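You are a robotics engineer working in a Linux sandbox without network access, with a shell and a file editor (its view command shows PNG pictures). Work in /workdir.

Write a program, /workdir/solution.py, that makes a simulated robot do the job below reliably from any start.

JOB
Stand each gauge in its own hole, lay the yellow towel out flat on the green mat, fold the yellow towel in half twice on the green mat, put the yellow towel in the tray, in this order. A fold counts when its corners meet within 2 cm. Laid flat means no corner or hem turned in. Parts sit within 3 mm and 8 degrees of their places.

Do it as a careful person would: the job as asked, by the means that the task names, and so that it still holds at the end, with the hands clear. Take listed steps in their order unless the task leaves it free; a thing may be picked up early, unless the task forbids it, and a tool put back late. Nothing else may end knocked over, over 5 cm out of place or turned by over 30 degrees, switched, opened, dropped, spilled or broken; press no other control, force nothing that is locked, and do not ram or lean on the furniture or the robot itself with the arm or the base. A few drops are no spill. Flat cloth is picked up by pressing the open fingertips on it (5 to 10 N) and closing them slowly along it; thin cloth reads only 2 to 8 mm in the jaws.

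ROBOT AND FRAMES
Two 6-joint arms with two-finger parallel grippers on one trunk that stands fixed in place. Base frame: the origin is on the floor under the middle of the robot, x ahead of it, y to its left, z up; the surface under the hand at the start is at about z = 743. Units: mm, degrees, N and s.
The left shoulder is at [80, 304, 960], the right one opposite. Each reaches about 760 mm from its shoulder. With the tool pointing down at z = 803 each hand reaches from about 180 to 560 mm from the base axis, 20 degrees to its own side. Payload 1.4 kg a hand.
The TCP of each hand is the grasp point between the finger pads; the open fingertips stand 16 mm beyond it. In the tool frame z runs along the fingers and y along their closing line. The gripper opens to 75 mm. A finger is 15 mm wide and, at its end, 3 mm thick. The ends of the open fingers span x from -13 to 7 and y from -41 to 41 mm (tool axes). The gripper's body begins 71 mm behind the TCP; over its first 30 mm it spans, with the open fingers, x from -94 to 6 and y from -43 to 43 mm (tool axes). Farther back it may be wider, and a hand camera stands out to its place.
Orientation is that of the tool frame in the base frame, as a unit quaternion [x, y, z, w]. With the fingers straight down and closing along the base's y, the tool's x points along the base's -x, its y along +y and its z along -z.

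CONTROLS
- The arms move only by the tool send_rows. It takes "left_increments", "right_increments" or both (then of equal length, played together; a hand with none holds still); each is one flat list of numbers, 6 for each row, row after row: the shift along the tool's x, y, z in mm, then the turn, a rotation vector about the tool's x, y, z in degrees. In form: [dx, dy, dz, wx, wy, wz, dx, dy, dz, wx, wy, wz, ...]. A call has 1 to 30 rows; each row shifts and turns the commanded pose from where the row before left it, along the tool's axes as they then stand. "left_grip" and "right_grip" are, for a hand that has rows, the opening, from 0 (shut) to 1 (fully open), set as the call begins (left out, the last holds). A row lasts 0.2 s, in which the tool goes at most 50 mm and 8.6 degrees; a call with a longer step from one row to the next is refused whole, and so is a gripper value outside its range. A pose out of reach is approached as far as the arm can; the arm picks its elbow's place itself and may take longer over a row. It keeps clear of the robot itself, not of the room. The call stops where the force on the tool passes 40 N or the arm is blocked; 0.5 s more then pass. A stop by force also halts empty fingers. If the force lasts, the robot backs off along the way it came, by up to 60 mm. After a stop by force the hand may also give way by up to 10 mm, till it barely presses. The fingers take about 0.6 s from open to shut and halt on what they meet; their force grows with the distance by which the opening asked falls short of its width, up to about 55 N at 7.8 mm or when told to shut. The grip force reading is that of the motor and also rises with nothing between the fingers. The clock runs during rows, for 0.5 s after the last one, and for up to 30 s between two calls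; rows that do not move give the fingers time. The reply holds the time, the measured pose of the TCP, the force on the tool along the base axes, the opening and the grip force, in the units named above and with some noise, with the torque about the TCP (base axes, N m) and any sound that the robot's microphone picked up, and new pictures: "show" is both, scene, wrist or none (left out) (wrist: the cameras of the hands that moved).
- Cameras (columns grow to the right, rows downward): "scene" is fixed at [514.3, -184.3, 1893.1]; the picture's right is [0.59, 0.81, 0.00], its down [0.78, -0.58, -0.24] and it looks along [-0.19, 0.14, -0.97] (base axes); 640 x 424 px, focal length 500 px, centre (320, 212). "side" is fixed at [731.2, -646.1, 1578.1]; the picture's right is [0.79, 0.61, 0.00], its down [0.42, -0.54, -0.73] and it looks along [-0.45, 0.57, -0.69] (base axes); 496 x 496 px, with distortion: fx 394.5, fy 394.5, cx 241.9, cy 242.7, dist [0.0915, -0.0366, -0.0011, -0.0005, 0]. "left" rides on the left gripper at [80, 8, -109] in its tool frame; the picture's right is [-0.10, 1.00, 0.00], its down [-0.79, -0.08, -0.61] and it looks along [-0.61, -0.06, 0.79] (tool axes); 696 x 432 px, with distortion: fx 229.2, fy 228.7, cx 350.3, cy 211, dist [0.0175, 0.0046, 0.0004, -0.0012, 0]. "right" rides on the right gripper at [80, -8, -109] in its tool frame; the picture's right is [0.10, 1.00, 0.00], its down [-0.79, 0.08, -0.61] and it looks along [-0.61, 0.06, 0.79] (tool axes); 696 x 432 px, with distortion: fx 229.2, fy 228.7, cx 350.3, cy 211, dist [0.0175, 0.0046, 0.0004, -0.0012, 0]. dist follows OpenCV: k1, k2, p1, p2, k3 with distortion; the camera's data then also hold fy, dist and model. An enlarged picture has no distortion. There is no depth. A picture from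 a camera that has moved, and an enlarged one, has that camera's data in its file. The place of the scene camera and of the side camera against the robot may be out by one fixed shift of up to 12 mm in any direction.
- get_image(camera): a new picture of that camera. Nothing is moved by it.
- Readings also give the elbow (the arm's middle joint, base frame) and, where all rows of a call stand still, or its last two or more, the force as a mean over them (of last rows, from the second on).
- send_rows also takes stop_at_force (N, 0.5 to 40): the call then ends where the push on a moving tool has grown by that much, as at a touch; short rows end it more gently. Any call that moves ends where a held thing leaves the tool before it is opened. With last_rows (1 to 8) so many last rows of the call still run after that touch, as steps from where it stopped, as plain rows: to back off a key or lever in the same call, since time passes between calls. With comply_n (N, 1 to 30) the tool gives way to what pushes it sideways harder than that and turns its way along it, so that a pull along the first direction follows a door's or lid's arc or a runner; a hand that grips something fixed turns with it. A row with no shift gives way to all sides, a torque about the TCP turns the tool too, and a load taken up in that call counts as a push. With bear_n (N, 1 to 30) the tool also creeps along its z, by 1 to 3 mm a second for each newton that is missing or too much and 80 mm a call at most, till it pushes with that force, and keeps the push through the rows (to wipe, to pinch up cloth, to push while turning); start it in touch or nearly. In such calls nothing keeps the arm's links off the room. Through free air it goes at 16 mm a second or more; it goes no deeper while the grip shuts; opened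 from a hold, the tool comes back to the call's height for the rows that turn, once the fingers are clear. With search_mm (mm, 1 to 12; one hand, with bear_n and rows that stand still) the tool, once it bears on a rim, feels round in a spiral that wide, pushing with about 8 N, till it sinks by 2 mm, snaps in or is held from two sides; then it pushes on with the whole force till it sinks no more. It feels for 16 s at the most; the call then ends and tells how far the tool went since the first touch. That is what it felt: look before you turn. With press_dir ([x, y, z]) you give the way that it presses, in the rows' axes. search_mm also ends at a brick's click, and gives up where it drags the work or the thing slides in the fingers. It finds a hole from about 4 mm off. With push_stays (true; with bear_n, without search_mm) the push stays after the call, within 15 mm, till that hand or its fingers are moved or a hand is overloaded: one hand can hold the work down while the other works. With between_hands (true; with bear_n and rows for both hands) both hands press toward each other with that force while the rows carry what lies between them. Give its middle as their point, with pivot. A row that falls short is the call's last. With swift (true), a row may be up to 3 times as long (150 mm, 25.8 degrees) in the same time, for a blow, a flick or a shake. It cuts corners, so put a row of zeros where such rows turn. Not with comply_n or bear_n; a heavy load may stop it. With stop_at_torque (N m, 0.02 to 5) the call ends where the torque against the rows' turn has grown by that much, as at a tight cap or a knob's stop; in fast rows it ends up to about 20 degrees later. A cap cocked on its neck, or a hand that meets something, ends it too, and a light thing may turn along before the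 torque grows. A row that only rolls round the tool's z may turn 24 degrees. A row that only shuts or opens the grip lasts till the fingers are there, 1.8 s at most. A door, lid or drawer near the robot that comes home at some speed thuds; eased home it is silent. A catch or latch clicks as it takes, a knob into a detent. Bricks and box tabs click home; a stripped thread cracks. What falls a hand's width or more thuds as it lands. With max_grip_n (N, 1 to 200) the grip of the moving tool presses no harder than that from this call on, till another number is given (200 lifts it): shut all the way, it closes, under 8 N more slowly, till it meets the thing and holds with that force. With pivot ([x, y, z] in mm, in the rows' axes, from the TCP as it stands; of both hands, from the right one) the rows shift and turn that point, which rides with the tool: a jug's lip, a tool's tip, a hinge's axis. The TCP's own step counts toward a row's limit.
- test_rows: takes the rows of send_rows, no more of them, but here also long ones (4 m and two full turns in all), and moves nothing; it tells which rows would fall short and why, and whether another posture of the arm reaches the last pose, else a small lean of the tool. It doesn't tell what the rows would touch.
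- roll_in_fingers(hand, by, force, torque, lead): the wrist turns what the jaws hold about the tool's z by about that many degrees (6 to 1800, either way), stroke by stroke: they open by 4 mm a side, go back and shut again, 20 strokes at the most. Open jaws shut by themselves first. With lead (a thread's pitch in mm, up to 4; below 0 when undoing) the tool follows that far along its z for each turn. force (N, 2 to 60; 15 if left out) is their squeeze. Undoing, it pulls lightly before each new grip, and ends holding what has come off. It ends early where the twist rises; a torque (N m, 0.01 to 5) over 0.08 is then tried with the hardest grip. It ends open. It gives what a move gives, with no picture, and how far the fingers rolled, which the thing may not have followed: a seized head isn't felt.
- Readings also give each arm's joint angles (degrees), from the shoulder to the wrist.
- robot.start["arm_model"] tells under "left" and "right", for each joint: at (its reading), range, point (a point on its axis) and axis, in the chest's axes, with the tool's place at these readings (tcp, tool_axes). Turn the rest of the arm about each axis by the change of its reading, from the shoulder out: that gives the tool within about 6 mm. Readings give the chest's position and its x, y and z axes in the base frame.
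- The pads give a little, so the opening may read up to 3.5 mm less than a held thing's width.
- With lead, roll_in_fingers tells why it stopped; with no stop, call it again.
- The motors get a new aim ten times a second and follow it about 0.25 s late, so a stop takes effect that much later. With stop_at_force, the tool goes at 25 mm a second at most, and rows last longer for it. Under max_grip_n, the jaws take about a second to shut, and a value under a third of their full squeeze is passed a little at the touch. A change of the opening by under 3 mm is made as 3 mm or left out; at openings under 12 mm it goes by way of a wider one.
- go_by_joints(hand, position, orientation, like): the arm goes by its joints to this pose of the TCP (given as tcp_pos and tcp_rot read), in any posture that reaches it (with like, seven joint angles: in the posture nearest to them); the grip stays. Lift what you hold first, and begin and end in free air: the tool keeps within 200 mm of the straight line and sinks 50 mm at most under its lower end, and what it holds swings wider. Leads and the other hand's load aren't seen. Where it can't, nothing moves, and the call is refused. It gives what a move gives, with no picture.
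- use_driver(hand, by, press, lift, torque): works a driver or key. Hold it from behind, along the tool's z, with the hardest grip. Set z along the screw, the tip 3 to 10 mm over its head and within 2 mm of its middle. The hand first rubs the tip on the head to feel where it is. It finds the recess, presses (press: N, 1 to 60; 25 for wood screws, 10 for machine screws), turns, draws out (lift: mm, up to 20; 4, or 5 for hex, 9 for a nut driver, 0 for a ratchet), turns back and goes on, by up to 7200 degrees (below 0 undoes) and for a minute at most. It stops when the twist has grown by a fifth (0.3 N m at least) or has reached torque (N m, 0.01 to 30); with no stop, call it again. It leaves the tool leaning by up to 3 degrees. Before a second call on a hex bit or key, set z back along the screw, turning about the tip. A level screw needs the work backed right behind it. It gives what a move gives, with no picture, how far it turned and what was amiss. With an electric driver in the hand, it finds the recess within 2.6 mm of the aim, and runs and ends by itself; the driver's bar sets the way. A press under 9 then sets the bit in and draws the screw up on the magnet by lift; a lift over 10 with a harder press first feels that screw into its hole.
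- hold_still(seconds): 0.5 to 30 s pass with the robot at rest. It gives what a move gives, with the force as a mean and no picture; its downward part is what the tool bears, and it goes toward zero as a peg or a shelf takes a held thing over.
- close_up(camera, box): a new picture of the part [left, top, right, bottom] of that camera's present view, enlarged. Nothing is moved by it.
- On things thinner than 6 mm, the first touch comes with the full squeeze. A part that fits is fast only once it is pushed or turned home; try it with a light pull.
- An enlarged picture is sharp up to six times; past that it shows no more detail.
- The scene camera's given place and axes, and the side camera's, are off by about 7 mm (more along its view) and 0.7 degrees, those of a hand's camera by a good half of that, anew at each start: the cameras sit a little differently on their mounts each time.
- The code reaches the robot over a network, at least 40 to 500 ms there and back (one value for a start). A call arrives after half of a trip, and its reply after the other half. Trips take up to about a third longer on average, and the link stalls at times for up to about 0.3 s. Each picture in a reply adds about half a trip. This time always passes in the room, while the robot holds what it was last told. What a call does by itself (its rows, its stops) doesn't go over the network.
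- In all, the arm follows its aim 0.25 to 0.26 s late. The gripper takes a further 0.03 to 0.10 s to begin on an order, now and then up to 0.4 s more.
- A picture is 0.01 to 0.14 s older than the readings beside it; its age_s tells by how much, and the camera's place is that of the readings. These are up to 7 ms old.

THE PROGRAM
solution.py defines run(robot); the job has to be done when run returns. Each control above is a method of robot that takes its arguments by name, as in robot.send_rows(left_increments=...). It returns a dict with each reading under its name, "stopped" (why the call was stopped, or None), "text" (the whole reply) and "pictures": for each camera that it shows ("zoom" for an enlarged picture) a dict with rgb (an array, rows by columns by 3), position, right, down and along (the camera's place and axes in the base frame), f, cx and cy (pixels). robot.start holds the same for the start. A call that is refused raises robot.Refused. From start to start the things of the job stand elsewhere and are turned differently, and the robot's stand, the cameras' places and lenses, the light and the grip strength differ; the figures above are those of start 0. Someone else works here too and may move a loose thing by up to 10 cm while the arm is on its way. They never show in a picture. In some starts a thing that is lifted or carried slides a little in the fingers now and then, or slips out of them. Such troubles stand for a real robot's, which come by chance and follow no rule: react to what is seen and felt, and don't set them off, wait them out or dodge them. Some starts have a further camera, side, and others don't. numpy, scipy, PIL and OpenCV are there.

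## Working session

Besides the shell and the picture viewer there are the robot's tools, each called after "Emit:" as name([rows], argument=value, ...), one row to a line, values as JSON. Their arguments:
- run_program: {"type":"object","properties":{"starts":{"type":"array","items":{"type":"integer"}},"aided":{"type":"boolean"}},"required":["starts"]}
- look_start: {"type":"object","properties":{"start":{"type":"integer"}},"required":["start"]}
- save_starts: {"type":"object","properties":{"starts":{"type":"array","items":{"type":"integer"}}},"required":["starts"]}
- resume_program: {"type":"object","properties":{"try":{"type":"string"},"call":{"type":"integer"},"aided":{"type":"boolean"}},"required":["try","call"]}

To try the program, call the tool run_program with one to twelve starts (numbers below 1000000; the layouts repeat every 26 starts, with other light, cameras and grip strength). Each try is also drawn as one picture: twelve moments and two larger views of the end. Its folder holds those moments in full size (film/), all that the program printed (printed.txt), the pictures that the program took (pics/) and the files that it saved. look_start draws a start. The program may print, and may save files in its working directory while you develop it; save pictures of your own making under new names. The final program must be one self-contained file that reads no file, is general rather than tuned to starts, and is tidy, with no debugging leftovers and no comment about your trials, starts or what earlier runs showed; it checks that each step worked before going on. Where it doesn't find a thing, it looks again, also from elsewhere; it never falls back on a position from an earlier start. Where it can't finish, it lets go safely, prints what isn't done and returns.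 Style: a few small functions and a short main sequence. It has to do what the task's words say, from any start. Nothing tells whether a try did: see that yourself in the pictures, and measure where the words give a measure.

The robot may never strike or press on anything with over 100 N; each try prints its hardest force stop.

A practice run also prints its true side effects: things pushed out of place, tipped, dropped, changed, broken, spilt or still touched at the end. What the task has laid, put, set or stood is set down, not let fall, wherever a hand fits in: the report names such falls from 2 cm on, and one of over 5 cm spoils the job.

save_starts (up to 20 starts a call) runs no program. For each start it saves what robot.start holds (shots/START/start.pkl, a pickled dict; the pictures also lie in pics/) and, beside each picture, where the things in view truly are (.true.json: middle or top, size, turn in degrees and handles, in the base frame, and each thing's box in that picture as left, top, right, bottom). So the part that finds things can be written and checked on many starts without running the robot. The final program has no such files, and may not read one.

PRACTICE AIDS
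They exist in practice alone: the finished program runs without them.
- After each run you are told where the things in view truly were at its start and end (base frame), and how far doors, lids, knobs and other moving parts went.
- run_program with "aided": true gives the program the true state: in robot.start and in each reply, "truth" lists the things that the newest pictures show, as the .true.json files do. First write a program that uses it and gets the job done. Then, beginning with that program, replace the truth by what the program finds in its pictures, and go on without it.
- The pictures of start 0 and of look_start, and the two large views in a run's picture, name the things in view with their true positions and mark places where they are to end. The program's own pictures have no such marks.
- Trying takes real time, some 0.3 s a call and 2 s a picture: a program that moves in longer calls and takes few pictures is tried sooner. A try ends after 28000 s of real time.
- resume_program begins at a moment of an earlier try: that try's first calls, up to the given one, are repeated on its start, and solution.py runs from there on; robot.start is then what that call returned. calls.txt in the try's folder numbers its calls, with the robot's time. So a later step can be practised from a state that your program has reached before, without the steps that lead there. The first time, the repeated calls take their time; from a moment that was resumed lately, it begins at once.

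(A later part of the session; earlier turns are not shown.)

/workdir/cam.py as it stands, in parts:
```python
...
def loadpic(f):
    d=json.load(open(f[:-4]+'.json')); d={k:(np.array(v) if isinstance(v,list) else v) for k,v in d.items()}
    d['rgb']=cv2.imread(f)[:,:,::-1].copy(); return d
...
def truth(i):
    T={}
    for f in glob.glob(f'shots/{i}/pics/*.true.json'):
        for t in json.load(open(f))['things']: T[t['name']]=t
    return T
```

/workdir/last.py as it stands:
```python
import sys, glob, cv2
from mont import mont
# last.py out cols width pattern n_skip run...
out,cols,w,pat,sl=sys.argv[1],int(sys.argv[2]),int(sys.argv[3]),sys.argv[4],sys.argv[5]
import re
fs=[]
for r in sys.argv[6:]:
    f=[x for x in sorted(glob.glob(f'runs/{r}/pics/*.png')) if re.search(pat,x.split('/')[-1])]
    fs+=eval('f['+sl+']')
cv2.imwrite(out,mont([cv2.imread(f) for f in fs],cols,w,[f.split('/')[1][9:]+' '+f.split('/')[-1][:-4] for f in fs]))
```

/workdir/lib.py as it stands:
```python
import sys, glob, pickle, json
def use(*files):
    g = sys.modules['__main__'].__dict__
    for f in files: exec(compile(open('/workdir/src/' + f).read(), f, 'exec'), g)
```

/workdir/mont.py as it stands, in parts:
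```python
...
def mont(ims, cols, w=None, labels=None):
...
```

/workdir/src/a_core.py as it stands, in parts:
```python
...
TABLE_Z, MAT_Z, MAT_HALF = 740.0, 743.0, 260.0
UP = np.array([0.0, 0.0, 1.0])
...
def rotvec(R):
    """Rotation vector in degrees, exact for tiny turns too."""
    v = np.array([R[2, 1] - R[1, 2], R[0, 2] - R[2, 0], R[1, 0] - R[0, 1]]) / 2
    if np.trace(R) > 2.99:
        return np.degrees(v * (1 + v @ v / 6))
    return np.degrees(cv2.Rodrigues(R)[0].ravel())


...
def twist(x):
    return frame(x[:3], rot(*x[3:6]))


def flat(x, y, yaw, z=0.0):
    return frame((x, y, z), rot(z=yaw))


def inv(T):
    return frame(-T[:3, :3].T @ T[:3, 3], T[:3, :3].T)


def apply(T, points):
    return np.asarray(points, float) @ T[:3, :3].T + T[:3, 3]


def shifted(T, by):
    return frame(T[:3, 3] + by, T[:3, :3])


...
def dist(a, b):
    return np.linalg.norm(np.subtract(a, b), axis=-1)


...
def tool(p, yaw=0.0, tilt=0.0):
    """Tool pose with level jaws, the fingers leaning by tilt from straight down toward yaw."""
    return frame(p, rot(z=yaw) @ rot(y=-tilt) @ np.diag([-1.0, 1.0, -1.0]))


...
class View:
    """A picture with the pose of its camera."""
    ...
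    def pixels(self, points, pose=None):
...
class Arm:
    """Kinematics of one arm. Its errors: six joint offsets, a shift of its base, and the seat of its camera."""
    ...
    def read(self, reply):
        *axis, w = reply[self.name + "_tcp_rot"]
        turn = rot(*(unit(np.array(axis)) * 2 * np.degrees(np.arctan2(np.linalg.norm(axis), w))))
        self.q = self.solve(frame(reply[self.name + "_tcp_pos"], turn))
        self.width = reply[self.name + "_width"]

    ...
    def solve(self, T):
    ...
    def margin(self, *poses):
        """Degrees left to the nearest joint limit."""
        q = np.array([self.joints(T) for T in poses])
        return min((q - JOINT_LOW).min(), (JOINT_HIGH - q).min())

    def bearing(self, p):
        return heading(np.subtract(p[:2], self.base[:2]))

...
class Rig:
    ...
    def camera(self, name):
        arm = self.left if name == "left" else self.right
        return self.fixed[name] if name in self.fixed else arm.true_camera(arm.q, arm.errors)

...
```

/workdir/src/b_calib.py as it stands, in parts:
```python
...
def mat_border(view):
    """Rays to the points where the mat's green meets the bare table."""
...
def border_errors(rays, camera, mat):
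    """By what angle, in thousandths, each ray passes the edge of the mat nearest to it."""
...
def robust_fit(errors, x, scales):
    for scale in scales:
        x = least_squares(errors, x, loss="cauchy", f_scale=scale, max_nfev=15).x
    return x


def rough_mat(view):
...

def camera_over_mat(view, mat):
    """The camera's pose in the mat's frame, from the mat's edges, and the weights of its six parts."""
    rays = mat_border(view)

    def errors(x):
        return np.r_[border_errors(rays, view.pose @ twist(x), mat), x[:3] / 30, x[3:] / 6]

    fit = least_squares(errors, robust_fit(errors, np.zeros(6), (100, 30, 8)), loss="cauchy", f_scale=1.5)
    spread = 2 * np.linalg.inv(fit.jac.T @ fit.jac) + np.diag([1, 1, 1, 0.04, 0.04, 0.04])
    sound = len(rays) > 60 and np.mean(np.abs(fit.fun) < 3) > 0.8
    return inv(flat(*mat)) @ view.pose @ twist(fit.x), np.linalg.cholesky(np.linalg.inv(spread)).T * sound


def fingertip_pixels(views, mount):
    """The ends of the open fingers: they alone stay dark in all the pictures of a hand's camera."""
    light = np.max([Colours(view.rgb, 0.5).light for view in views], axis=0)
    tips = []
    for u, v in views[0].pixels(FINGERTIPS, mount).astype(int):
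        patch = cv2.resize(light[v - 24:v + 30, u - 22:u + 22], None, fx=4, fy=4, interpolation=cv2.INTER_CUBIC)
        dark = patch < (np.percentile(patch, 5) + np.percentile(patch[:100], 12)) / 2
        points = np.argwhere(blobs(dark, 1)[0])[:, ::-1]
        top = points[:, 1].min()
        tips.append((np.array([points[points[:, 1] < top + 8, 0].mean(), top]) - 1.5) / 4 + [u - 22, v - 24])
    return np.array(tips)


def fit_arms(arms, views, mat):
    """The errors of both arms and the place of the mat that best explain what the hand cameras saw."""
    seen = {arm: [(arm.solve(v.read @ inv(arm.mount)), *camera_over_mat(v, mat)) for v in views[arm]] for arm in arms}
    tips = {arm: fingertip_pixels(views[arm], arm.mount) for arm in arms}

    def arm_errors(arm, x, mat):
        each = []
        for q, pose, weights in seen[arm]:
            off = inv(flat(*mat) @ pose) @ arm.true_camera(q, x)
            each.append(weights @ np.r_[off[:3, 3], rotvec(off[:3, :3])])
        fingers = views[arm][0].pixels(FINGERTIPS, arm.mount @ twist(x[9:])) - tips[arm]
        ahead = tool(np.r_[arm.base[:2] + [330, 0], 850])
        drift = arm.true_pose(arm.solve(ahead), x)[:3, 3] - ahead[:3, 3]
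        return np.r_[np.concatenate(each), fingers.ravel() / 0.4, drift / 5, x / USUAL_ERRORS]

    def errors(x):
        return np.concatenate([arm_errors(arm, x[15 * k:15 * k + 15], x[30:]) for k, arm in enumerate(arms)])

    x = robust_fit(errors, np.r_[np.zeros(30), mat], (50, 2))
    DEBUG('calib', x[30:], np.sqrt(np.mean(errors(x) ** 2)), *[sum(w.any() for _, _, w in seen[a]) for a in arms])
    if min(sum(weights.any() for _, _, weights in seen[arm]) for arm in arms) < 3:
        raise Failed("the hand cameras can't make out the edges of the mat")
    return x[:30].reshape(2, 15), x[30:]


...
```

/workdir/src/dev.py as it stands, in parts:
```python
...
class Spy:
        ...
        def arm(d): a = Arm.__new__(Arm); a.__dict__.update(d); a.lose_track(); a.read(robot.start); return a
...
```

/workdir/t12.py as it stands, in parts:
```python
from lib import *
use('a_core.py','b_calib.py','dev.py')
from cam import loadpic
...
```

View /workdir/start0/pics/000_side.png

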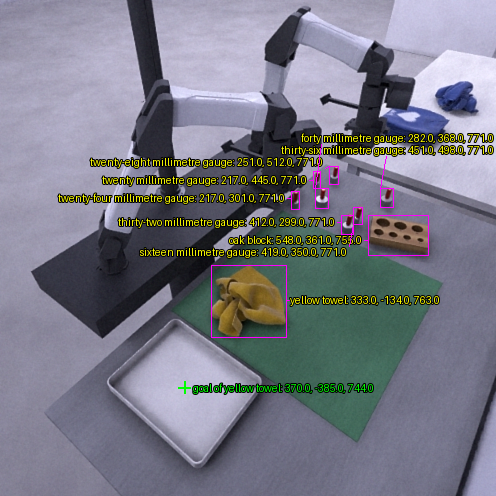

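```bash
cd /workdir && cat src/x2.py; cat t2.py; ls runs; python3 -c "
from cam import *
T=truth(0)
for k,v in T.items(): print(k, json.dumps(v)[:600])
" | head -30; nproc; free -g
```

```text
def towel(rig):
    rig.look('scene')
    t = NOW['truth']['yellow towel']
    return np.array(t['own_corners']), t


def swing(rig, goals, deg=8.0, **k):
    n = 1 + int(max(np.abs(a.joints(T) - a.q).max() for a, T in goals.items()) / deg)
    return rig.play({a: [a.q + (a.joints(T) - a.q) * (i + 1) / n for i in range(n)] for a, T in goals.items()}, **k)


def best_tool(arm, p, yaws, tilts=(0, 5, 10, 15, 20, 25, 30, 35, 40, 50, 60, 70, 80)):
    for tilt in tilts:
        c = [(arm.margin(tool(p, y, tilt), tool(p + UP * 40, y, tilt)), y) for y in yaws]
        m, y = max(c)
        if m > 4: return tool(p, y, tilt), y, tilt
    raise Failed('reach')


def main(robot):
    import os
    k = int(os.getcwd().split('start')[-1])
    rig = Rig(robot); L, R = rig.arms
    C, t = towel(rig)
    DEBUG(t['own_corners'], t['lies_open'])
    ctr = np.array(t['centre'])
    i = max(range(4), key=lambda i: dist(C[i, :2], ctr[:2]) - 5 * abs(C[i, 2] - 744))
    d = unit(ctr[:2] - C[i, :2])
    p = np.r_[C[i, :2] + 30 * d, 743 + 16 + 20]
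    a = heading(d)
    yaws = [a, a + 180] if k % 2 == 0 else [a + 90, a - 90]
    T, yaw, tilt = best_tool(R, p, yaws)
    DEBUG('corner', i, yaw, tilt)
    swing(rig, {R: shifted(T, UP * 80)}, grips={R: 40})
    rig.move({R: [T]}, 100); rig.settle({R: T})
    rig.look('right')
    r = rig.call('send_rows', right_increments=[0.0] * 6 * 12, bear_n=6)
    DEBUG('pressed', R.at, r['right_wrist_force'])
    if k % 3 == 0:
        r = rig.call('send_rows', right_increments=[0.0] * 6 * 8, bear_n=6, right_grip=0.0)
    elif k % 3 == 1:
        r = rig.call('send_rows', right_increments=[0.0] * 6 * 8, bear_n=6, right_grip=0.0, max_grip_n=40)
    else:
        for w in (32, 24, 16, 0):
            r = rig.call('send_rows', right_increments=[0.0] * 6 * 2, bear_n=6, right_grip=w / 75)
    DEBUG('shut', R.at, r['right_wrist_force'], R.width, r['right_grasp_force'])
    rig.look('right')
    R.slack = np.zeros(6)
    rig.move({R: [shifted(R.pose, UP * 80)]}, 100)
    DEBUG('up', R.at, R.width); rig.look('right')
    swing(rig, {R: tool((420, -80, 1200), 35, 70), L: tool((300, 330, 960), -70, 50)}, 5, rest=8)
    C, t = towel(rig)
    DEBUG('hung', R.at, R.width, C - R.at, t['lies_open'])
    rig.look('left'); rig.look('right'); rig.look('side')
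from cam import *
from kin import *
from scipy.optimize import least_squares
from scipy.ndimage import map_coordinates
import sys
H={40:(-48,25),36:(2,25),32:(50,25),28:(-58,-24),24:(-17,-24),20:(22,-24),16:(59,-24)}
def moved(c,x):
    d=dict(c);R=rot(x[3:]);d['position']=c['position']+x[:3]
    for k in('right','down','along'):d[k]=R@c[k]
    return d
def model(T):
    b=T['oak block'];Rb=rot([0,0,b['yaw']]);P=[];N=[];C=[]
    for d,h in H.items():
        for a in np.arange(0,6.28,0.2):
            n=np.array([np.cos(a),np.sin(a),0]);P.append(Rb@(np.r_[h,15]+n*(d+1)/2)+b['centre']);N.append(Rb@-n);C.append(0)
    for k in range(4):
        Rk=rot([0,0,90*k]);a,bb=(80,53) if k%2==0 else (53,80)
        for s in np.arange(-bb+4,bb-3,5):
            P.append(Rb@(Rk@[a,s,15])+b['centre']);N.append(Rb@Rk@[1,0,0]);C.append(1)
        for s in np.arange(-250,251,10):
            P.append(Rk@[260,s,-1]+T['green mat']['top']);N.append(Rk@[1,0,0]);C.append(2)
    return np.array(P),np.array(N),np.array(C)
def masks(c):
    g=cv2.GaussianBlur(c['rgb'].astype(np.float32),(0,0),0.7);r,gg,b=g.transpose(2,0,1);s=g.sum(2)+10
    oak=((r-b)/s>0.06)&((r-gg)/s<0.2)&((gg-b)/s<0.2)&((gg-b)/s>0.02)&(r>gg)
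    return g,oak,(gg-(r+b)/2)/s
def coarse(c,T):
    b=T['oak block'];g,oak,gr=masks(c)
    d=dict(c);d['rgb']=(g[...,0]*oak).astype(np.float32)
    o=ortho(d,b['centre'],170,770,0.5,b['yaw']);o=np.clip(o,0,None);o=(o>0.72*np.percentile(o[o>20],90)).astype(np.float32) if (o>20).sum()>50 else o
    t=np.full((65,92),-0.5,np.float32);t[6:59,6:86]=1
    for dd,h in H.items():cv2.circle(t,(int(46+h[0]/2),int(32-h[1]/2)),int(dd/4),-1,-1)
    best=[]
    for a in range(-8,9,2):
      for sc in (0.85,0.92,1,1.08,1.16):
        tt=cv2.warpAffine(t,cv2.getRotationMatrix2D((46,32),a,sc)+[[0,0,10],[0,0,10]],(112,85))
        m=cv2.matchTemplate(o,tt,cv2.TM_CCORR);_,v,_,l=cv2.minMaxLoc(m);best.append((v/sc,a,sc,l))
    v,a,sc,l=max(best);off=rot([0,0,b['yaw']])@[(l[0]+56-85)*2,-(l[1]+42-85)*2,0]
    Rb=rot([0,0,b['yaw']]);Q=np.array([[x,y,15] for x in(-70,0,70) for y in(-45,45)])
    uv=proj(c,(Q*[sc,sc,1])@(rot([0,0,a])@Rb).T+b['centre']+off);W=Q@Rb.T+b['centre']
    return least_squares(lambda x:np.r_[(proj(moved(c,x),W)-uv).ravel()/2,x[:3]/8,x[3:]/4],np.zeros(6)).x
def fit(c,T):
    P,N,C=model(T);g,oak,gr=masks(c);x=coarse(c,T)
    ch=[np.log(g.sum(2)+20),np.log(g[...,0]+20)*2-np.log(g[...,2]+20),gr*4]
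    for rng in(5,4,3,2,2):
        cc=moved(c,x);u=proj(cc,P);Tn=np.cross(N,[0,0,1]);t=proj(cc,P+Tn*.1)-u;n=np.c_[t[:,1],-t[:,0]];n/=np.linalg.norm(n,axis=1)[:,None]
        n*=np.sign(((proj(cc,P+N*.1)-u)*n).sum(1))[:,None]
        s=np.arange(-rng-1,rng+1.01,0.25)[None,:]*np.where(C==2,3 if rng>2 else 1.5,1)[:,None];S=u[:,None]+s[...,None]*n[:,None]
        V=np.zeros(s.shape)
        for k in range(3):V[C==k]=map_coordinates(ch[k],[S[C==k,:,1],S[C==k,:,0]],order=1,cval=np.nan)
        D=V[:,:-6]-V[:,6:];ok=~np.isnan(D).any(1)&((P-cc['position'])@cc['along']>30);D=np.nan_to_num(D);j=D.argmax(1);i=np.arange(len(P))
        w=np.clip(D-0.6*D[i,j][:,None],0,None)*(np.abs(np.arange(D.shape[1])-j[:,None])<6);e=(w*s[:,3:-3]).sum(1)/(w.sum(1)+1e-9)
        E=u+e[:,None]*n;I=np.clip(np.round(E-2*n).astype(int),0,[695,431]);O=np.clip(np.round(E+2*n).astype(int),0,[695,431])
        ok&=(D[i,j]>0.1)&np.where(C==2,g.sum(2)[O[:,1],O[:,0]]>230,oak[I[:,1],I[:,0]]&((C==1)|oak[O[:,1],O[:,0]]))
        f=lambda x:np.r_[((proj(moved(c,x),P[ok])-E[ok])*n[ok]).sum(1),x[:3]/50,x[3:]/20]
        r=least_squares(f,x,loss='cauchy',f_scale=0.5);x=r.x
    res=np.abs(r.fun[:-6]);return x,[(int(((res<0.7)&(C[ok]==k)).sum()),int((C[ok]==k).sum())) for k in range(3)]
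if __name__=='__main__':
  out={}
  for st in (0,1,2,5):
    start,LOG=pickle.load(open(f'runs/004_start{st}/log.pkl','rb'));T={t['name']:t for t in start['truth']}
    for h,p,R,r in LOG:
        c=r['pictures']['left'];x,q=fit(c,T);tp=np.array(r['left_tcp_pos']);Rt=Rot.from_quat(r['left_tcp_rot']).as_matrix()
        dt=rot(x[3:])@(tp-c['position'])+c['position']+x[:3]-tp
        print(st,np.round(tp),'cam',np.round(x[:3],1),'rot',np.round(x[3:],1),'tool',np.round(Rt.T@x[3:],1),'tcp',np.round(dt,1),np.round(Rt.T@dt,1),q)
        out.setdefault(st,[]).append((r['left_joint angles'],r['left_wrist_force'],r['left_ft_torque'],x,dt,q,tp,Rt))
  pickle.dump(out,open('cal.pkl','wb'))
003_start0
004_start0
004_start1
004_start2
004_start5
005_start1
005_start3
006_start17
006_start19
006_start2
006_start20
006_start33
006_start36
006_start40
006_start41
006_start49
006_start51
006_start53
006_start8
007_start0
007_start1
007_start2
007_start3
008_start17
008_start19
008_start20
008_start33
008_start40
008_start49
009_start1
009_start13
009_start6
010_start1
010_start13
010_start6
011_start6
012_start1
012_start24
012_start6
013_start1
013_start13
013_start24
013_start6
014_start6
oak block {"name": "oak block", "centre": [548.0, 361.0, 755.0], "size": [160.0, 106.0, 30.0], "yaw": 20.0, "tilt": 0, "foot_top_z": [740.0, 770.0], "box": [317, 181, 401, 261]}
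sixteen millimetre gauge {"name": "sixteen millimetre gauge", "centre": [419.0, 350.0, 771.0], "size": [16.0, 16.0, 62.0], "yaw": -100.0, "tilt": 0, "foot_top_z": [740.0, 802.0], "box": [346, 159, 357, 188]}
twenty millimetre gauge {"name": "twenty millimetre gauge", "centre": [217.0, 445.0, 771.0], "size": [20.0, 20.0, 62.0], "yaw": -179.0, "tilt": 0, "foot_top_z": [740.0, 802.0], "box": [419, -11, 442, -3]}
twenty-four millimetre gauge {"name": "twenty-four millimetre gauge", "centre": [217.0, 301.0, 771.0], "size": [24.0, 24.0, 62.0], "yaw": 148.0, "tilt": 0, "foot_top_z": [740.0, 802.0], "box": [271, -11, 305, 13]}
twenty-eight millimetre gauge {"name": "twenty-eight millimetre gauge", "centre": [251.0, 512.0, 771.0], "size": [28.0, 28.0, 62.0], "yaw": 42.0, "tilt": 0, "foot_top_z": [740.0, 802.0], "box": [472, 1, 524, 38]}
thirty-two millimetre gauge {"name": "thirty-two millimetre gauge", "centre": [412.0, 299.0, 771.0], "size": [32.0, 32.0, 62.0], "yaw": -82.0, "tilt": 0, "foot_top_z": [740.0, 802.0], "box": [309, 153, 330, 185]}
thirty-six millimetre gauge {"name": "thirty-six millimetre gauge", "centre": [451.0, 498.0, 771.0], "size": [36.0, 36.0, 62.0], "yaw": 126.0, "tilt": 0, "foot_top_z": [740.0, 802.0], "box": [430, 166, 457, 200]}
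forty millimetre gauge {"name": "forty millimetre gauge", "centre": [282.0, 368.0, 771.0], "size": [40.0, 40.0, 62.0], "yaw": -151.0, "tilt": 0, "foot_top_z": [740.0, 802.0], "box": [341, 44, 375, 87]}
yellow towel {"name": "yellow towel", "centre": [333.0, -134.0, 763.0], "corners": [[260.0, -10.0, 744.0], [240.0, -131.0, 770.0], [352.0, -234.0, 749.0], [456.0, -123.0, 758.0]], "top_z": 801.0, "own_corners": [[322.0, -191.0, 744.0], [372.0, -224.0, 790.0], [435.0, -115.0, 744.0], [260.0, -10.0, 744.0]], "lies_open": 0.29, "box": [-29, 49, 110, 201]}
green mat {"name": "green mat", "top": [455.0, 0.0, 743.0], "size": [520.0, 520.0], "yaw": -90.0}
tray {"name": "tray", "top": [370.0, -385.0, 744.0], "size": [204.0, 264.0], "yaw": -90.0}
2
               total        used        free      shared  buff/cache   available
Mem:               3           0           3           0           0           3
Swap:              0           0           0
```

```bash
cd /workdir && ls runs/006_start2/pics | tr '\n' ' ' | cut -c1-1500; cat src/x1.py; cat mont.py
```

```text
000_left.json 000_left.png 000_right.json 000_right.png 000_scene.json 000_scene.png 000_side.json 000_side.png 002_left.json 002_left.png 003_right.json 003_right.png 006_left.json 006_left.png 007_zoom.json 007_zoom.png 008_right.json 008_right.png 009_zoom.json 009_zoom.png 011_left.json 011_left.png 012_right.json 012_right.png 015_left.json 015_left.png 016_right.json 016_right.png 017_zoom.json 017_zoom.png 018_zoom.json 018_zoom.png 020_scene.json 020_scene.png 021_scene.json 021_scene.png 022_side.json 022_side.png 023_zoom.json 023_zoom.png 028_left.json 028_left.png 029_zoom.json 029_zoom.png 030_zoom.json 030_zoom.png 031_zoom.json 031_zoom.png 032_zoom.json 032_zoom.png 033_zoom.json 033_zoom.png 035_zoom.json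 035_zoom.png 036_zoom.json 036_zoom.png 042_left.json 042_left.png 043_zoom.json 043_zoom.png 044_zoom.json 044_zoom.png 045_zoom.json 045_zoom.png 


def main(robot):
    rig = Rig(robot)
    calibrate_hands(rig)
    T = NOW['truth']
    DEBUG('mat err', rig.mat - np.r_[T['green mat']['top'][:2], 0])
    L, R = rig.arms
    for a in rig.arms:
        held = a.reading @ a.mount @ a.camera_error @ inv(a.mount)
        KEEP('tips', a.name, a.mount, rig.look(a.name, apply(held, FINGERTIP * [[1, 1, 1], [1, -1, 1]]), margin=25))
    rig.move({L: [tool((200, 520, 1000), 50, 0)], R: [tool((200, -520, 1000), -50, 0)]}, 240)
    calibrate_fixed(rig, 'scene')
    KEEP('scene', rig.look('scene'))
    if 'side' in rig.plain: calibrate_fixed(rig, 'side')
    sq = lambda c, h, z: np.array([[c[0] + i * h, c[1] + j * h, z] for i in (-1, 1) for j in (-1, 1)])
    KEEP('scenezoom', rig.look('scene', sq((450, rig.mat[1] + 420), 240, 770)))
    for P in (tool((270, rig.mat[1] + 420, 1040), 0, -5), tool((430, rig.mat[1] + 420, 980), 0, 5)):
        rig.move({L: [P]}); DEBUG('err', L.at - P[:3, 3], rotvec(L.pose[:3, :3] @ P[:3, :3].T))
        rig.settle({L: P}); DEBUG('err', L.at - P[:3, 3], rotvec(L.pose[:3, :3] @ P[:3, :3].T))
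        v = rig.look('left'); KEEP('survey', v)
        for n, t in T.items():
            if 'gauge' in n and v.shows(v.pixels(np.array(t['centre'])), 20):
                KEEP('gauge', n, rig.look('left', np.array([t['centre']])))
    KEEP('block', rig.look('left', sq(T['oak block']['centre'], 80, 770)))
import cv2, numpy as np, sys
def mont(ims, cols, w=None, labels=None):
    if w is None: w=ims[0].shape[1]
    out=[]
    for i,im in enumerate(ims):
        h=int(round(im.shape[0]*w/im.shape[1]))
        a=cv2.resize(im,(w,h),interpolation=cv2.INTER_AREA if w<im.shape[1] else cv2.INTER_CUBIC)
        if labels: cv2.putText(a,str(labels[i]),(4,18),0,0.55,(0,0,255),2)
        out.append(a)
    H=max(a.shape[0] for a in out)
    out=[np.pad(a,((0,H-a.shape[0]),(0,0),(0,0))) for a in out]
    while len(out)%cols: out.append(np.zeros_like(out[0]))
    return np.vstack([np.hstack(out[i:i+cols]) for i in range(0,len(out),cols)])
if __name__=='__main__':
    out,cols,w=sys.argv[1],int(sys.argv[2]),int(sys.argv[3])
    fs=sys.argv[4:]
    cv2.imwrite(out,mont([cv2.imread(f) for f in fs],cols,w,[f.split('/')[-1][:-4] for f in fs]))
```

```bash
cd /workdir && python3 last.py v/a.png 3 520 '0(23|28|29|30|31|42|43|44|45)_' : 006_start2
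```

```text
(no output)
```

View /workdir/v/a.png

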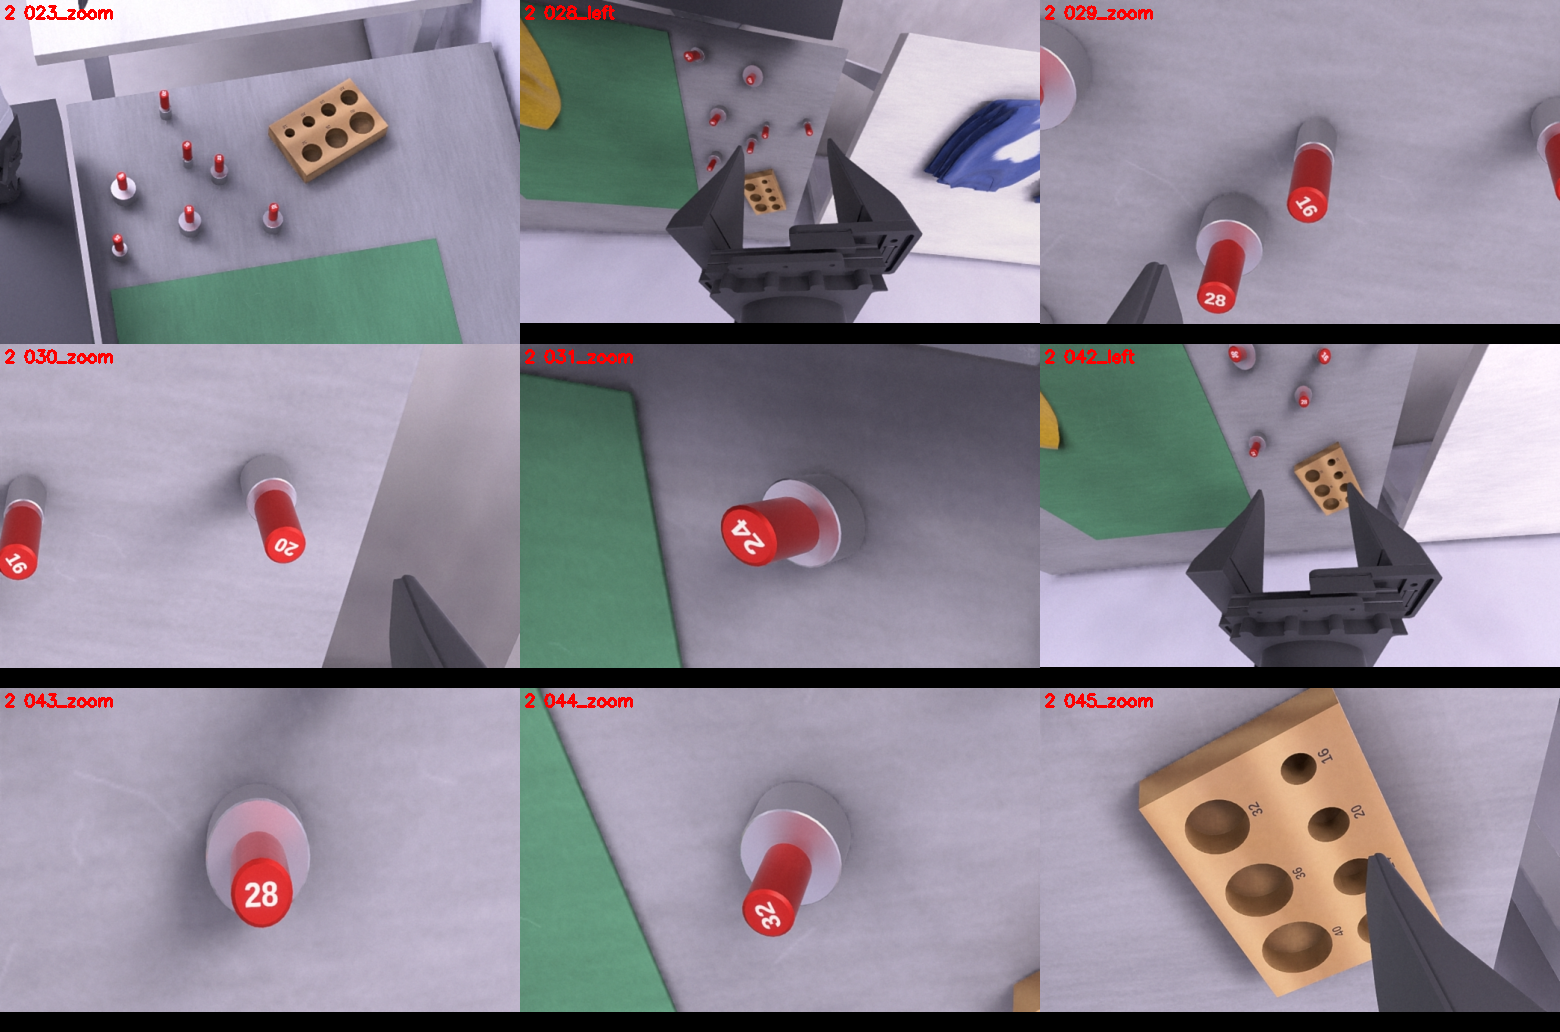

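```bash
cd /workdir && cat > t13.py <<'E'
from lib import *
use('a_core.py')
from cam import loadpic
from mont import mont
ims=[]
for f in ('shots/0/pics/000_side.png','shots/2/pics/000_scene.png','shots/5/pics/000_scene.png','shots/3/pics/000_scene.png'):
    import glob
    f=glob.glob(f.replace('000','*'))[0]
    v=View(loadpic(f)); im=cv2.resize(v.rgb[:,:,::-1],None,fx=2,fy=2)
    for z,c in((919,(0,0,255)),(870,(0,255,0))):
        P=np.array([[130,-420,z],[130,420,z],[-30,420,z],[-30,-420,z]],float)
        cv2.polylines(im,[(v.pixels(P)*2+0.5).astype(np.int32)],True,c,1)
    ims.append(im)
cv2.imwrite('v/a.png',mont(ims,2,780))
E
python3 t13.py
```

```text
(no output)
```

View /workdir/v/a.png

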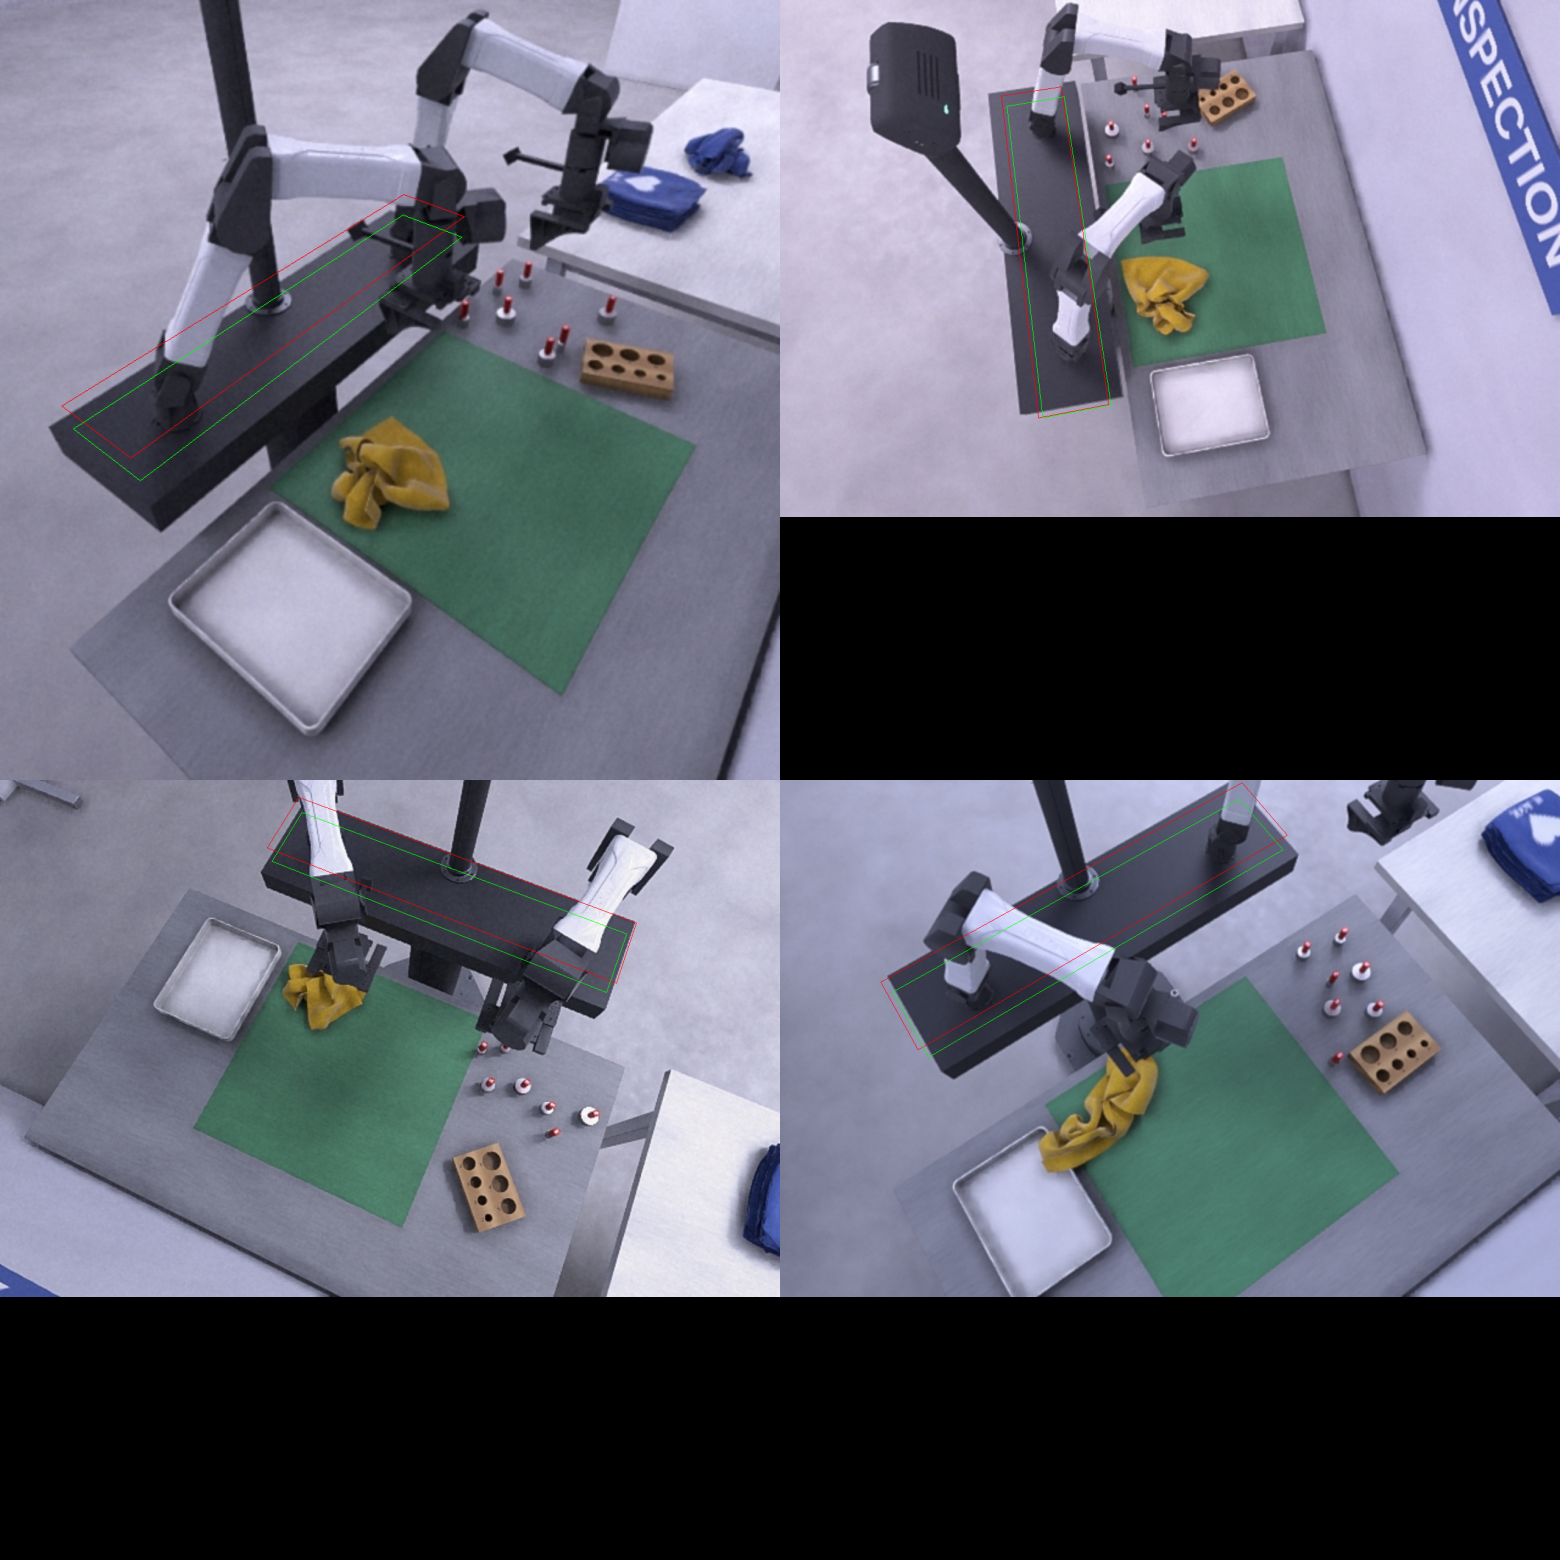

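```bash
cd /workdir && cat > t13.py <<'E'
from lib import *
use('a_core.py')
from cam import loadpic
import glob
V=[View(loadpic(glob.glob(f)[0])) for f in ('shots/0/pics/*_side.png','shots/2/pics/*_scene.png','shots/5/pics/*_scene.png','shots/3/pics/*_scene.png')]
s=[780/496]+[780/640]*3
# view, (front?, side, top?), px
obs=[(0,(1,-1,0),(160,530)),(0,(0,-1,1),(50,427)),(3,(1,-1,0),(173,297)),(3,(0,-1,1),(108,212)),(3,(1,1,1),(517,72)),(3,(1,1,0),(514,92)),(2,(1,-1,1),(263,92)),(2,(1,-1,0),(268,112)),(2,(1,1,0),(603,238)),(1,(0,-1,1),(240,413)),(1,(0,1,1),(209,94)),(1,(1,-1,1),(343,397))]
f=lambda x:np.concatenate([V[k].pixels(np.array([x[c[0]],c[1]*x[2],x[3+c[2]]]))-np.array(p)/s[k] for k,c,p in obs])
r=least_squares(f,[-70,150,420,830,890]);print(r.x.round(),r.fun.round())
E
python3 t13.py; grep -h -i "short\|clear" runs/*/printed.txt | head -5 | cut -c1-400
```

```text
[-59. 163. 429. 802. 874.] [ 1. -3.  3. -3. -6.  4. -6. -8. -1.  4. -4.  4. -2. -3. -0. -4. -7. -1.
  9.  9.  5.  8.  2.  7.]
{'stopped': None, 'text': 'left hand would fall short: row 1, 2, 3, 4, 5, 6 (row 1: joint 4 at its end (1 is at the shoulder); short by 155.0 mm and 0.0 degrees; no clear posture reaches the last pose from here)', 'left hand would fall short': 'row 1, 2, 3, 4, 5, 6 (row 1: joint 4 at its end (1 is at the shoulder); short by 155.0 mm and 0.0 degrees; no clear posture reaches the last pose from here
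```

```bash
cd /workdir && cat > src/c_plan.py <<'E'


# ---------------------------------------------------------------- room for the hand

HOLES = {40: (-48, 25), 36: (2, 25), 32: (50, 25), 28: (-58, -24), 24: (-17, -24), 20: (22, -24), 16: (59, -24)}
BLOCK_HALF, BLOCK_TOP, HOLE_DEPTH = np.array([80.0, 53.0]), 770.0, 24.0
GAUGE_HEIGHT, STEEL_HEIGHT, HANDLE_RADIUS, GRIP_HEIGHT = 62.0, 24.0, 7.0, 52.0
BEAM = (flat(50, 0, 0), (112, 432), 0, 885)
# Balls (x, y, z, radius) in the tool frame that cover the fingers, the gripper's body, the wrist and the camera.
HAND = np.array([(x, side * y, z, r) for side in (1, -1) for x, y, z, r in (
    (-3, 14, 8, 9), (-5, 16, -10, 11), (-10, 20, -35, 16), (-15, 30, -75, 22), (-65, 25, -90, 30))]
    + [(-44, 0, -130, 40), (-44, 0, -166, 45), (30, 4, -109, 10), (55, 6, -109, 8), (80, 8, -109, 17)], float)


def post(p, radius, top):
    return flat(p[0], p[1], 0), (0, 0), radius, top


def gauge_shape(size, foot):
    return [post(foot, size / 2, foot[2] + STEEL_HEIGHT), post(foot, HANDLE_RADIUS, foot[2] + GAUGE_HEIGHT)]


def clearance(T, things, balls=HAND):
    """The least gap between the hand and the things, each an upright rounded box: (place, half size, radius, top)."""
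    centres = apply(T, balls[:, :3])
    gaps = [centres[:, 2] - MAT_Z]
    for place, half, radius, top in things:
        out = np.linalg.norm(np.maximum(np.abs(apply(inv(place), centres)[:, :2]) - half, 0), axis=1) - radius
        gaps.append(np.hypot(np.maximum(out, 0), np.maximum(centres[:, 2] - top, 0)))
    return (np.array(gaps) - balls[:, 3]).min()


def best_grip(arm, foot, tilt, things):
    """The best pose at this tilt for holding a gauge that stands at foot, and its worth: below 0 it won't do."""
    options = []
    for turn in range(-100, 101, 10):
        T = tool(foot + GRIP_HEIGHT * UP, arm.bearing(foot) + turn, tilt)
        room = min(arm.margin(T, shifted(T, 80 * UP)) - 1, 15)
        if room > 0:
            room = min(room, 2 * (clearance(T, things + [BEAM]) - 4))
        options.append((room - abs(turn) / 40 * (room > 3), T))
    return max(options, key=lambda option: option[0])
E
cat > t14.py <<'E'
from lib import *
use('a_core.py','c_plan.py')
from cam import truth
import time
TILTS=(0,10,20,30,35,40,45,50,55,60,65)
for st in range(26):
    T=truth(st); arm=Arm('left',pickle.load(open(f'shots/{st}/start.pkl','rb')))
    b=T['oak block']; B=flat(*b['centre'][:2],b['yaw'])
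    G={int(t['size'][0]):np.r_[t['centre'][:2],740] for n,t in T.items() if 'gauge' in n}
    H={s:apply(B,np.r_[h,746]) for s,h in HOLES.items()}
    out=[];t0=time.time()
    for s in sorted(H,key=lambda s:-dist(H[s][:2],arm.base[:2])):
        if s not in G: out.append('?');continue
        things=[(B,BLOCK_HALF,0,770)]+[x for k,p in G.items() if k!=s for x in gauge_shape(k,p)]
        pk=np.array([best_grip(arm,G[s],t,things)[0] for t in TILTS]);pl=np.array([best_grip(arm,H[s],t,things)[0] for t in TILTS])
        sc=np.minimum(pk,pl); k=np.argmax(sc-np.array(TILTS)/10*(sc>3))
        out.append('%d:%d/%d%s'%(s,TILTS[k],sc[k],'' if sc[k]>3 else '(%d@%d %d@%d)'%(pk.max(),TILTS[pk.argmax()],pl.max(),TILTS[pl.argmax()])))
        G[s]=H[s]
    print(st,*out,round(time.time()-t0))
E
python3 t14.py
```

```text
0 16:30/15 32:20/15 20:20/13 36:10/15 24:0/8 28:10/14 40:10/14 1
1 40:30/14 28:30/15 36:20/13 24:20/15 20:10/14 32:10/15 16:10/15 1
2 40:30/13 28:30/15 24:45/8 36:20/15 20:20/15 32:10/15 16:10/15 1
3 16:35/15 20:50/10 24:50/12 28:35/13 32:20/15 36:20/15 40:20/15 1
4 28:60/14 40:50/15 24:45/14 36:40/15 20:35/15 32:30/15 16:30/15 1
5 16:40/15 20:35/14 32:30/15 24:30/13 36:20/15 28:20/15 40:20/15 1
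6 32:30/14 36:30/15 40:30/15 16:20/15 20:30/13 28:20/15 24:20/12 1
7 16:40/15 32:40/15 20:30/15 36:30/15 24:30/15 40:20/15 28:20/15 1
8 32:20/15 36:20/15 40:30/15 16:10/15 20:10/14 24:10/14 28:10/14 1
9 28:40/15 40:35/14 24:35/15 36:30/15 20:30/13 16:20/15 32:20/13 1
10 16:10/15 32:10/14 20:0/14 36:0/11 24:0/14 40:0/14 28:0/14 1
11 32:35/15 40:10/14 36:20/15 16:10/14 28:10/14 20:10/13 24:10/13 1
12 16:45/14 32:35/15 20:35/14 24:30/14 36:30/15 28:20/15 40:20/15 1
13 16:20/15 28:20/15 20:20/13 24:20/13 32:10/15 40:10/15 36:10/15 1
14 40:10/15 32:10/15 36:0/12 28:0/14 16:0/14 24:0/13 20:10/13 1
15 40:45/14 28:40/13 36:35/15 24:30/15 32:30/15 20:30/15 16:20/14 1
16 28:45/15 24:35/14 40:35/15 20:30/14 36:30/15 16:30/14 32:20/15 1
17 16:30/14 32:30/15 20:20/15 36:10/10 24:10/15 40:10/15 28:10/13 1
18 16:50/13 32:45/15 20:40/15 36:35/13 24:30/15 40:30/15 28:20/15 1
19 32:35/13 16:35/15 20:30/15 36:30/15 24:20/15 40:30/15 28:10/15 1
20 16:60/-1(15@0 -1@60) 32:60/14 20:55/13 36:45/15 24:45/15 28:35/15 40:35/15 1
21 40:45/13 28:40/15 36:35/15 24:30/15 32:30/15 20:30/14 16:20/14 1
22 40:20/12 28:20/15 24:20/15 36:10/12 20:10/14 32:10/15 16:10/15 1
23 28:20/15 16:20/15 24:30/13 20:30/13 40:10/15 32:10/15 36:10/15 1
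24 28:35/15 24:45/13 20:40/10 16:50/8 40:30/15 36:20/15 32:20/15 1
25 40:30/15 36:30/15 28:20/15 32:20/15 24:20/14 20:20/13 16:10/14 1
```

```bash
cd /workdir && cat > t15.py <<'E'
from lib import *
use('a_core.py','b_calib.py','dev.py')
from cam import loadpic, truth
def views(run):
    st=int(run.split('start')[1])
    V={}
    for n in('left','right'):
        V[n]=[View(loadpic(f)) for f in sorted(glob.glob(f'runs/{run}/pics/*_{n}.png'))[1:6]]
    return st,V
for run in sys.argv[1:]:
    st,V=views(run)
    start=pickle.load(open(f'shots/{st}/start.pkl','rb'))
    arms=[Arm(n,start) for n in('left','right')]
    mat=rough_mat(View(start['pictures']['scene']))
    T=truth(st)['green mat']['top']
    e,m=fit_arms(arms,{a:V[a.name] for a in arms},mat)
    print(run,mat-np.r_[T[:2],0],m-np.r_[T[:2],0]); print(e)
    for a in arms:
        for v in V[a.name]:
            P,w=camera_over_mat(v,mat); d=inv(v.pose)@flat(*mat)@P
            print(a.name,len(mat_border(v)),d[:3,3],rotvec(d[:3,:3]),w.any())
E
python3 t15.py 013_start13 010_start13; python3 -c "
import pickle
s=pickle.load(open('shots/0/start.pkl','rb'));print(s['arm_model']['left']['range'])"
```

```text
[None] calib [563.4 -51.1   0.1] 6.66 5 5
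013_start13 [ 1.8  7.7 -0.2] [ 8.4 -1.1  0.1]
[[-0.2  2.9  5.1 -6.8  2.7 -5.   1.3 -4.6 37.   3.8  1.1  2.3 -0.1  0.1 -0.2]
 [ 0.  -0.2  0.3  1.7 -1.  -2.2 15.5 -0.7 -1.5  3.1  2.3 -1.6 -0.   0.  -0. ]]
left 205 [19.7  1.3 -0.8] [ 2.3 -1.6  5.1] True
left 138 [-42.6 -43.5 -58.7] [-3.3 -0.2  9.6] True
left 241 [18.   0.7 -1.9] [ 2.5 -4.2  3.5] True
left 282 [18.7 -1.2 -2.7] [ 2.8 -2.4  4.8] True
left 237 [18.   1.9  6.1] [-0.2 -1.2  6. ] True
right 206 [12.6  8.2  2.5] [ 2.1 -1.6  2.1] True
right 182 [12.3  4.5  3.2] [ 2.2 -2.1  2.2] True
right 269 [2.7 7.7 3.9] [ 0.8 -0.1  3.1] True
right 268 [4.7 8.  0.8] [ 1.8 -1.   2.5] True
right 263 [15.9  4.4 -1. ] [ 0.9 -2.3  1.1] True
[None] calib [556.4 -50.1   0.2] 0.82 5 5
010_start13 [ 1.8  7.7 -0.2] [ 1.4 -0.1  0.2]
[[-0.4 -0.1  0.1  1.4  2.6 -4.8  4.  -7.2 -3.2  3.6  1.2  1.9 -0.1  0.1 -0.1]
 [ 0.1 -0.1  0.1  1.8 -1.1 -2.2  8.7 -0.3 -2.2  3.   2.2 -1.7 -0.1  0.1  0. ]]
left 198 [19.8  1.4 -0.9] [ 2.3 -1.5  5.1] True
left 134 [14.3  0.5  0. ] [ 2.4 -2.   5. ] True
left 252 [18.1  0.5 -1.8] [ 2.5 -4.3  3.4] True
left 282 [18.7 -1.4 -2.7] [ 2.7 -2.4  4.8] True
left 225 [18.   1.7  6.4] [-0.2 -1.2  6.1] True
right 211 [12.7  8.1  2.5] [ 2.1 -1.6  2.1] True
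right 175 [12.4  4.5  3.1] [ 2.2 -2.1  2.2] True
right 274 [1.9 7.7 3.6] [ 0.8 -0.   3.1] True
right 268 [4.6 8.1 0.9] [ 1.8 -1.   2.4] True
right 262 [15.8  4.3 -1. ] [ 0.8 -2.4  1.1] True
[[-148.0, 173.0], [-88.0, 118.0], [0.0, 0.0], [2.0, 175.0], [-88.0, 88.0], [2.0, 178.0], [-118.0, 118.0]]
```

```bash
cd /workdir && python3 - <<'E'
s=open('src/b_calib.py').read()
a=s.index('def camera_over_mat'); b=s.index('def fingertip_pixels')
s=s[:a]+'''def cameras_over_mat(views, mat):
    """From the mat's edges, for each view of one camera: its pose in the mat's frame, and the weights of its parts."""
    def errors_of(view):
        rays = mat_border(view)
        return lambda x: np.r_[border_errors(rays, view.read @ twist(x), mat), x[:3] / 30, x[3:] / 6]

    fits = [errors_of(view) for view in views]
    usual = np.median([robust_fit(errors, np.zeros(6), (100, 30)) for errors in fits], axis=0)
    for view, errors in zip(views, fits):
        fit = least_squares(errors, robust_fit(errors, usual, (25, 8)), loss="cauchy", f_scale=1.5)
        spread = 2 * np.linalg.inv(fit.jac.T @ fit.jac) + np.diag([1, 1, 1, 0.04, 0.04, 0.04])
        sound = len(fit.fun) > 60 and np.mean(np.abs(fit.fun) < 3) > 0.8 and dist(fit.x[:3], usual[:3]) < 25
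        yield inv(flat(*mat)) @ view.read @ twist(fit.x), np.linalg.cholesky(np.linalg.inv(spread)).T * sound


'''+s[b:]
s=s.replace('''    seen = {arm: [(arm.solve(v.read @ inv(arm.mount)), *camera_over_mat(v, mat)) for v in views[arm]] for arm in arms}
''','''    seen = {arm: [(arm.solve(view.read @ inv(arm.mount)), *found)
                  for view, found in zip(views[arm], cameras_over_mat(views[arm], mat))] for arm in arms}
''').replace('(50, 2))','(50, 10, 2))')
open('src/b_calib.py','w').write(s)
s=open('t15.py').read()
s=s[:s.index('    print(run,mat')]+"    print(run,m-np.r_[T[:2],0])\n"
open('t15.py','w').write(s)
E
time python3 t15.py 013_start13 010_start13 013_start1 013_start6 013_start24 009_start1 009_start6 012_start24
```

```text
[None] calib [556.4 -50.7   0.1] 0.73 4 5
013_start13 [ 1.4 -0.7  0.1]
[None] calib [556.4 -50.1   0.2] 0.82 5 5
010_start13 [ 1.4 -0.1  0.2]
[None] calib [506.  -50.1  -0.2] 0.7 5 5
013_start1 [ 1.  -0.1 -0.2]
[None] calib [ 505.  -101.9   -0.2] 0.83 5 5
013_start6 [ 0.  -1.9 -0.2]
[None] calib [506.4   0.7  -0. ] 0.7 5 5
013_start24 [ 1.4  0.7 -0. ]
[None] calib [505.9 -50.2  -0.2] 0.7 5 5
009_start1 [ 0.9 -0.2 -0.2]
[None] calib [ 505.1 -101.9   -0.2] 0.79 5 5
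009_start6 [ 0.1 -1.9 -0.2]
[None] calib [506.4   0.7   0. ] 0.73 5 5
012_start24 [1.4 0.7 0. ]
real	0m9.650s
user	0m9.568s
sys	0m0.170s
```

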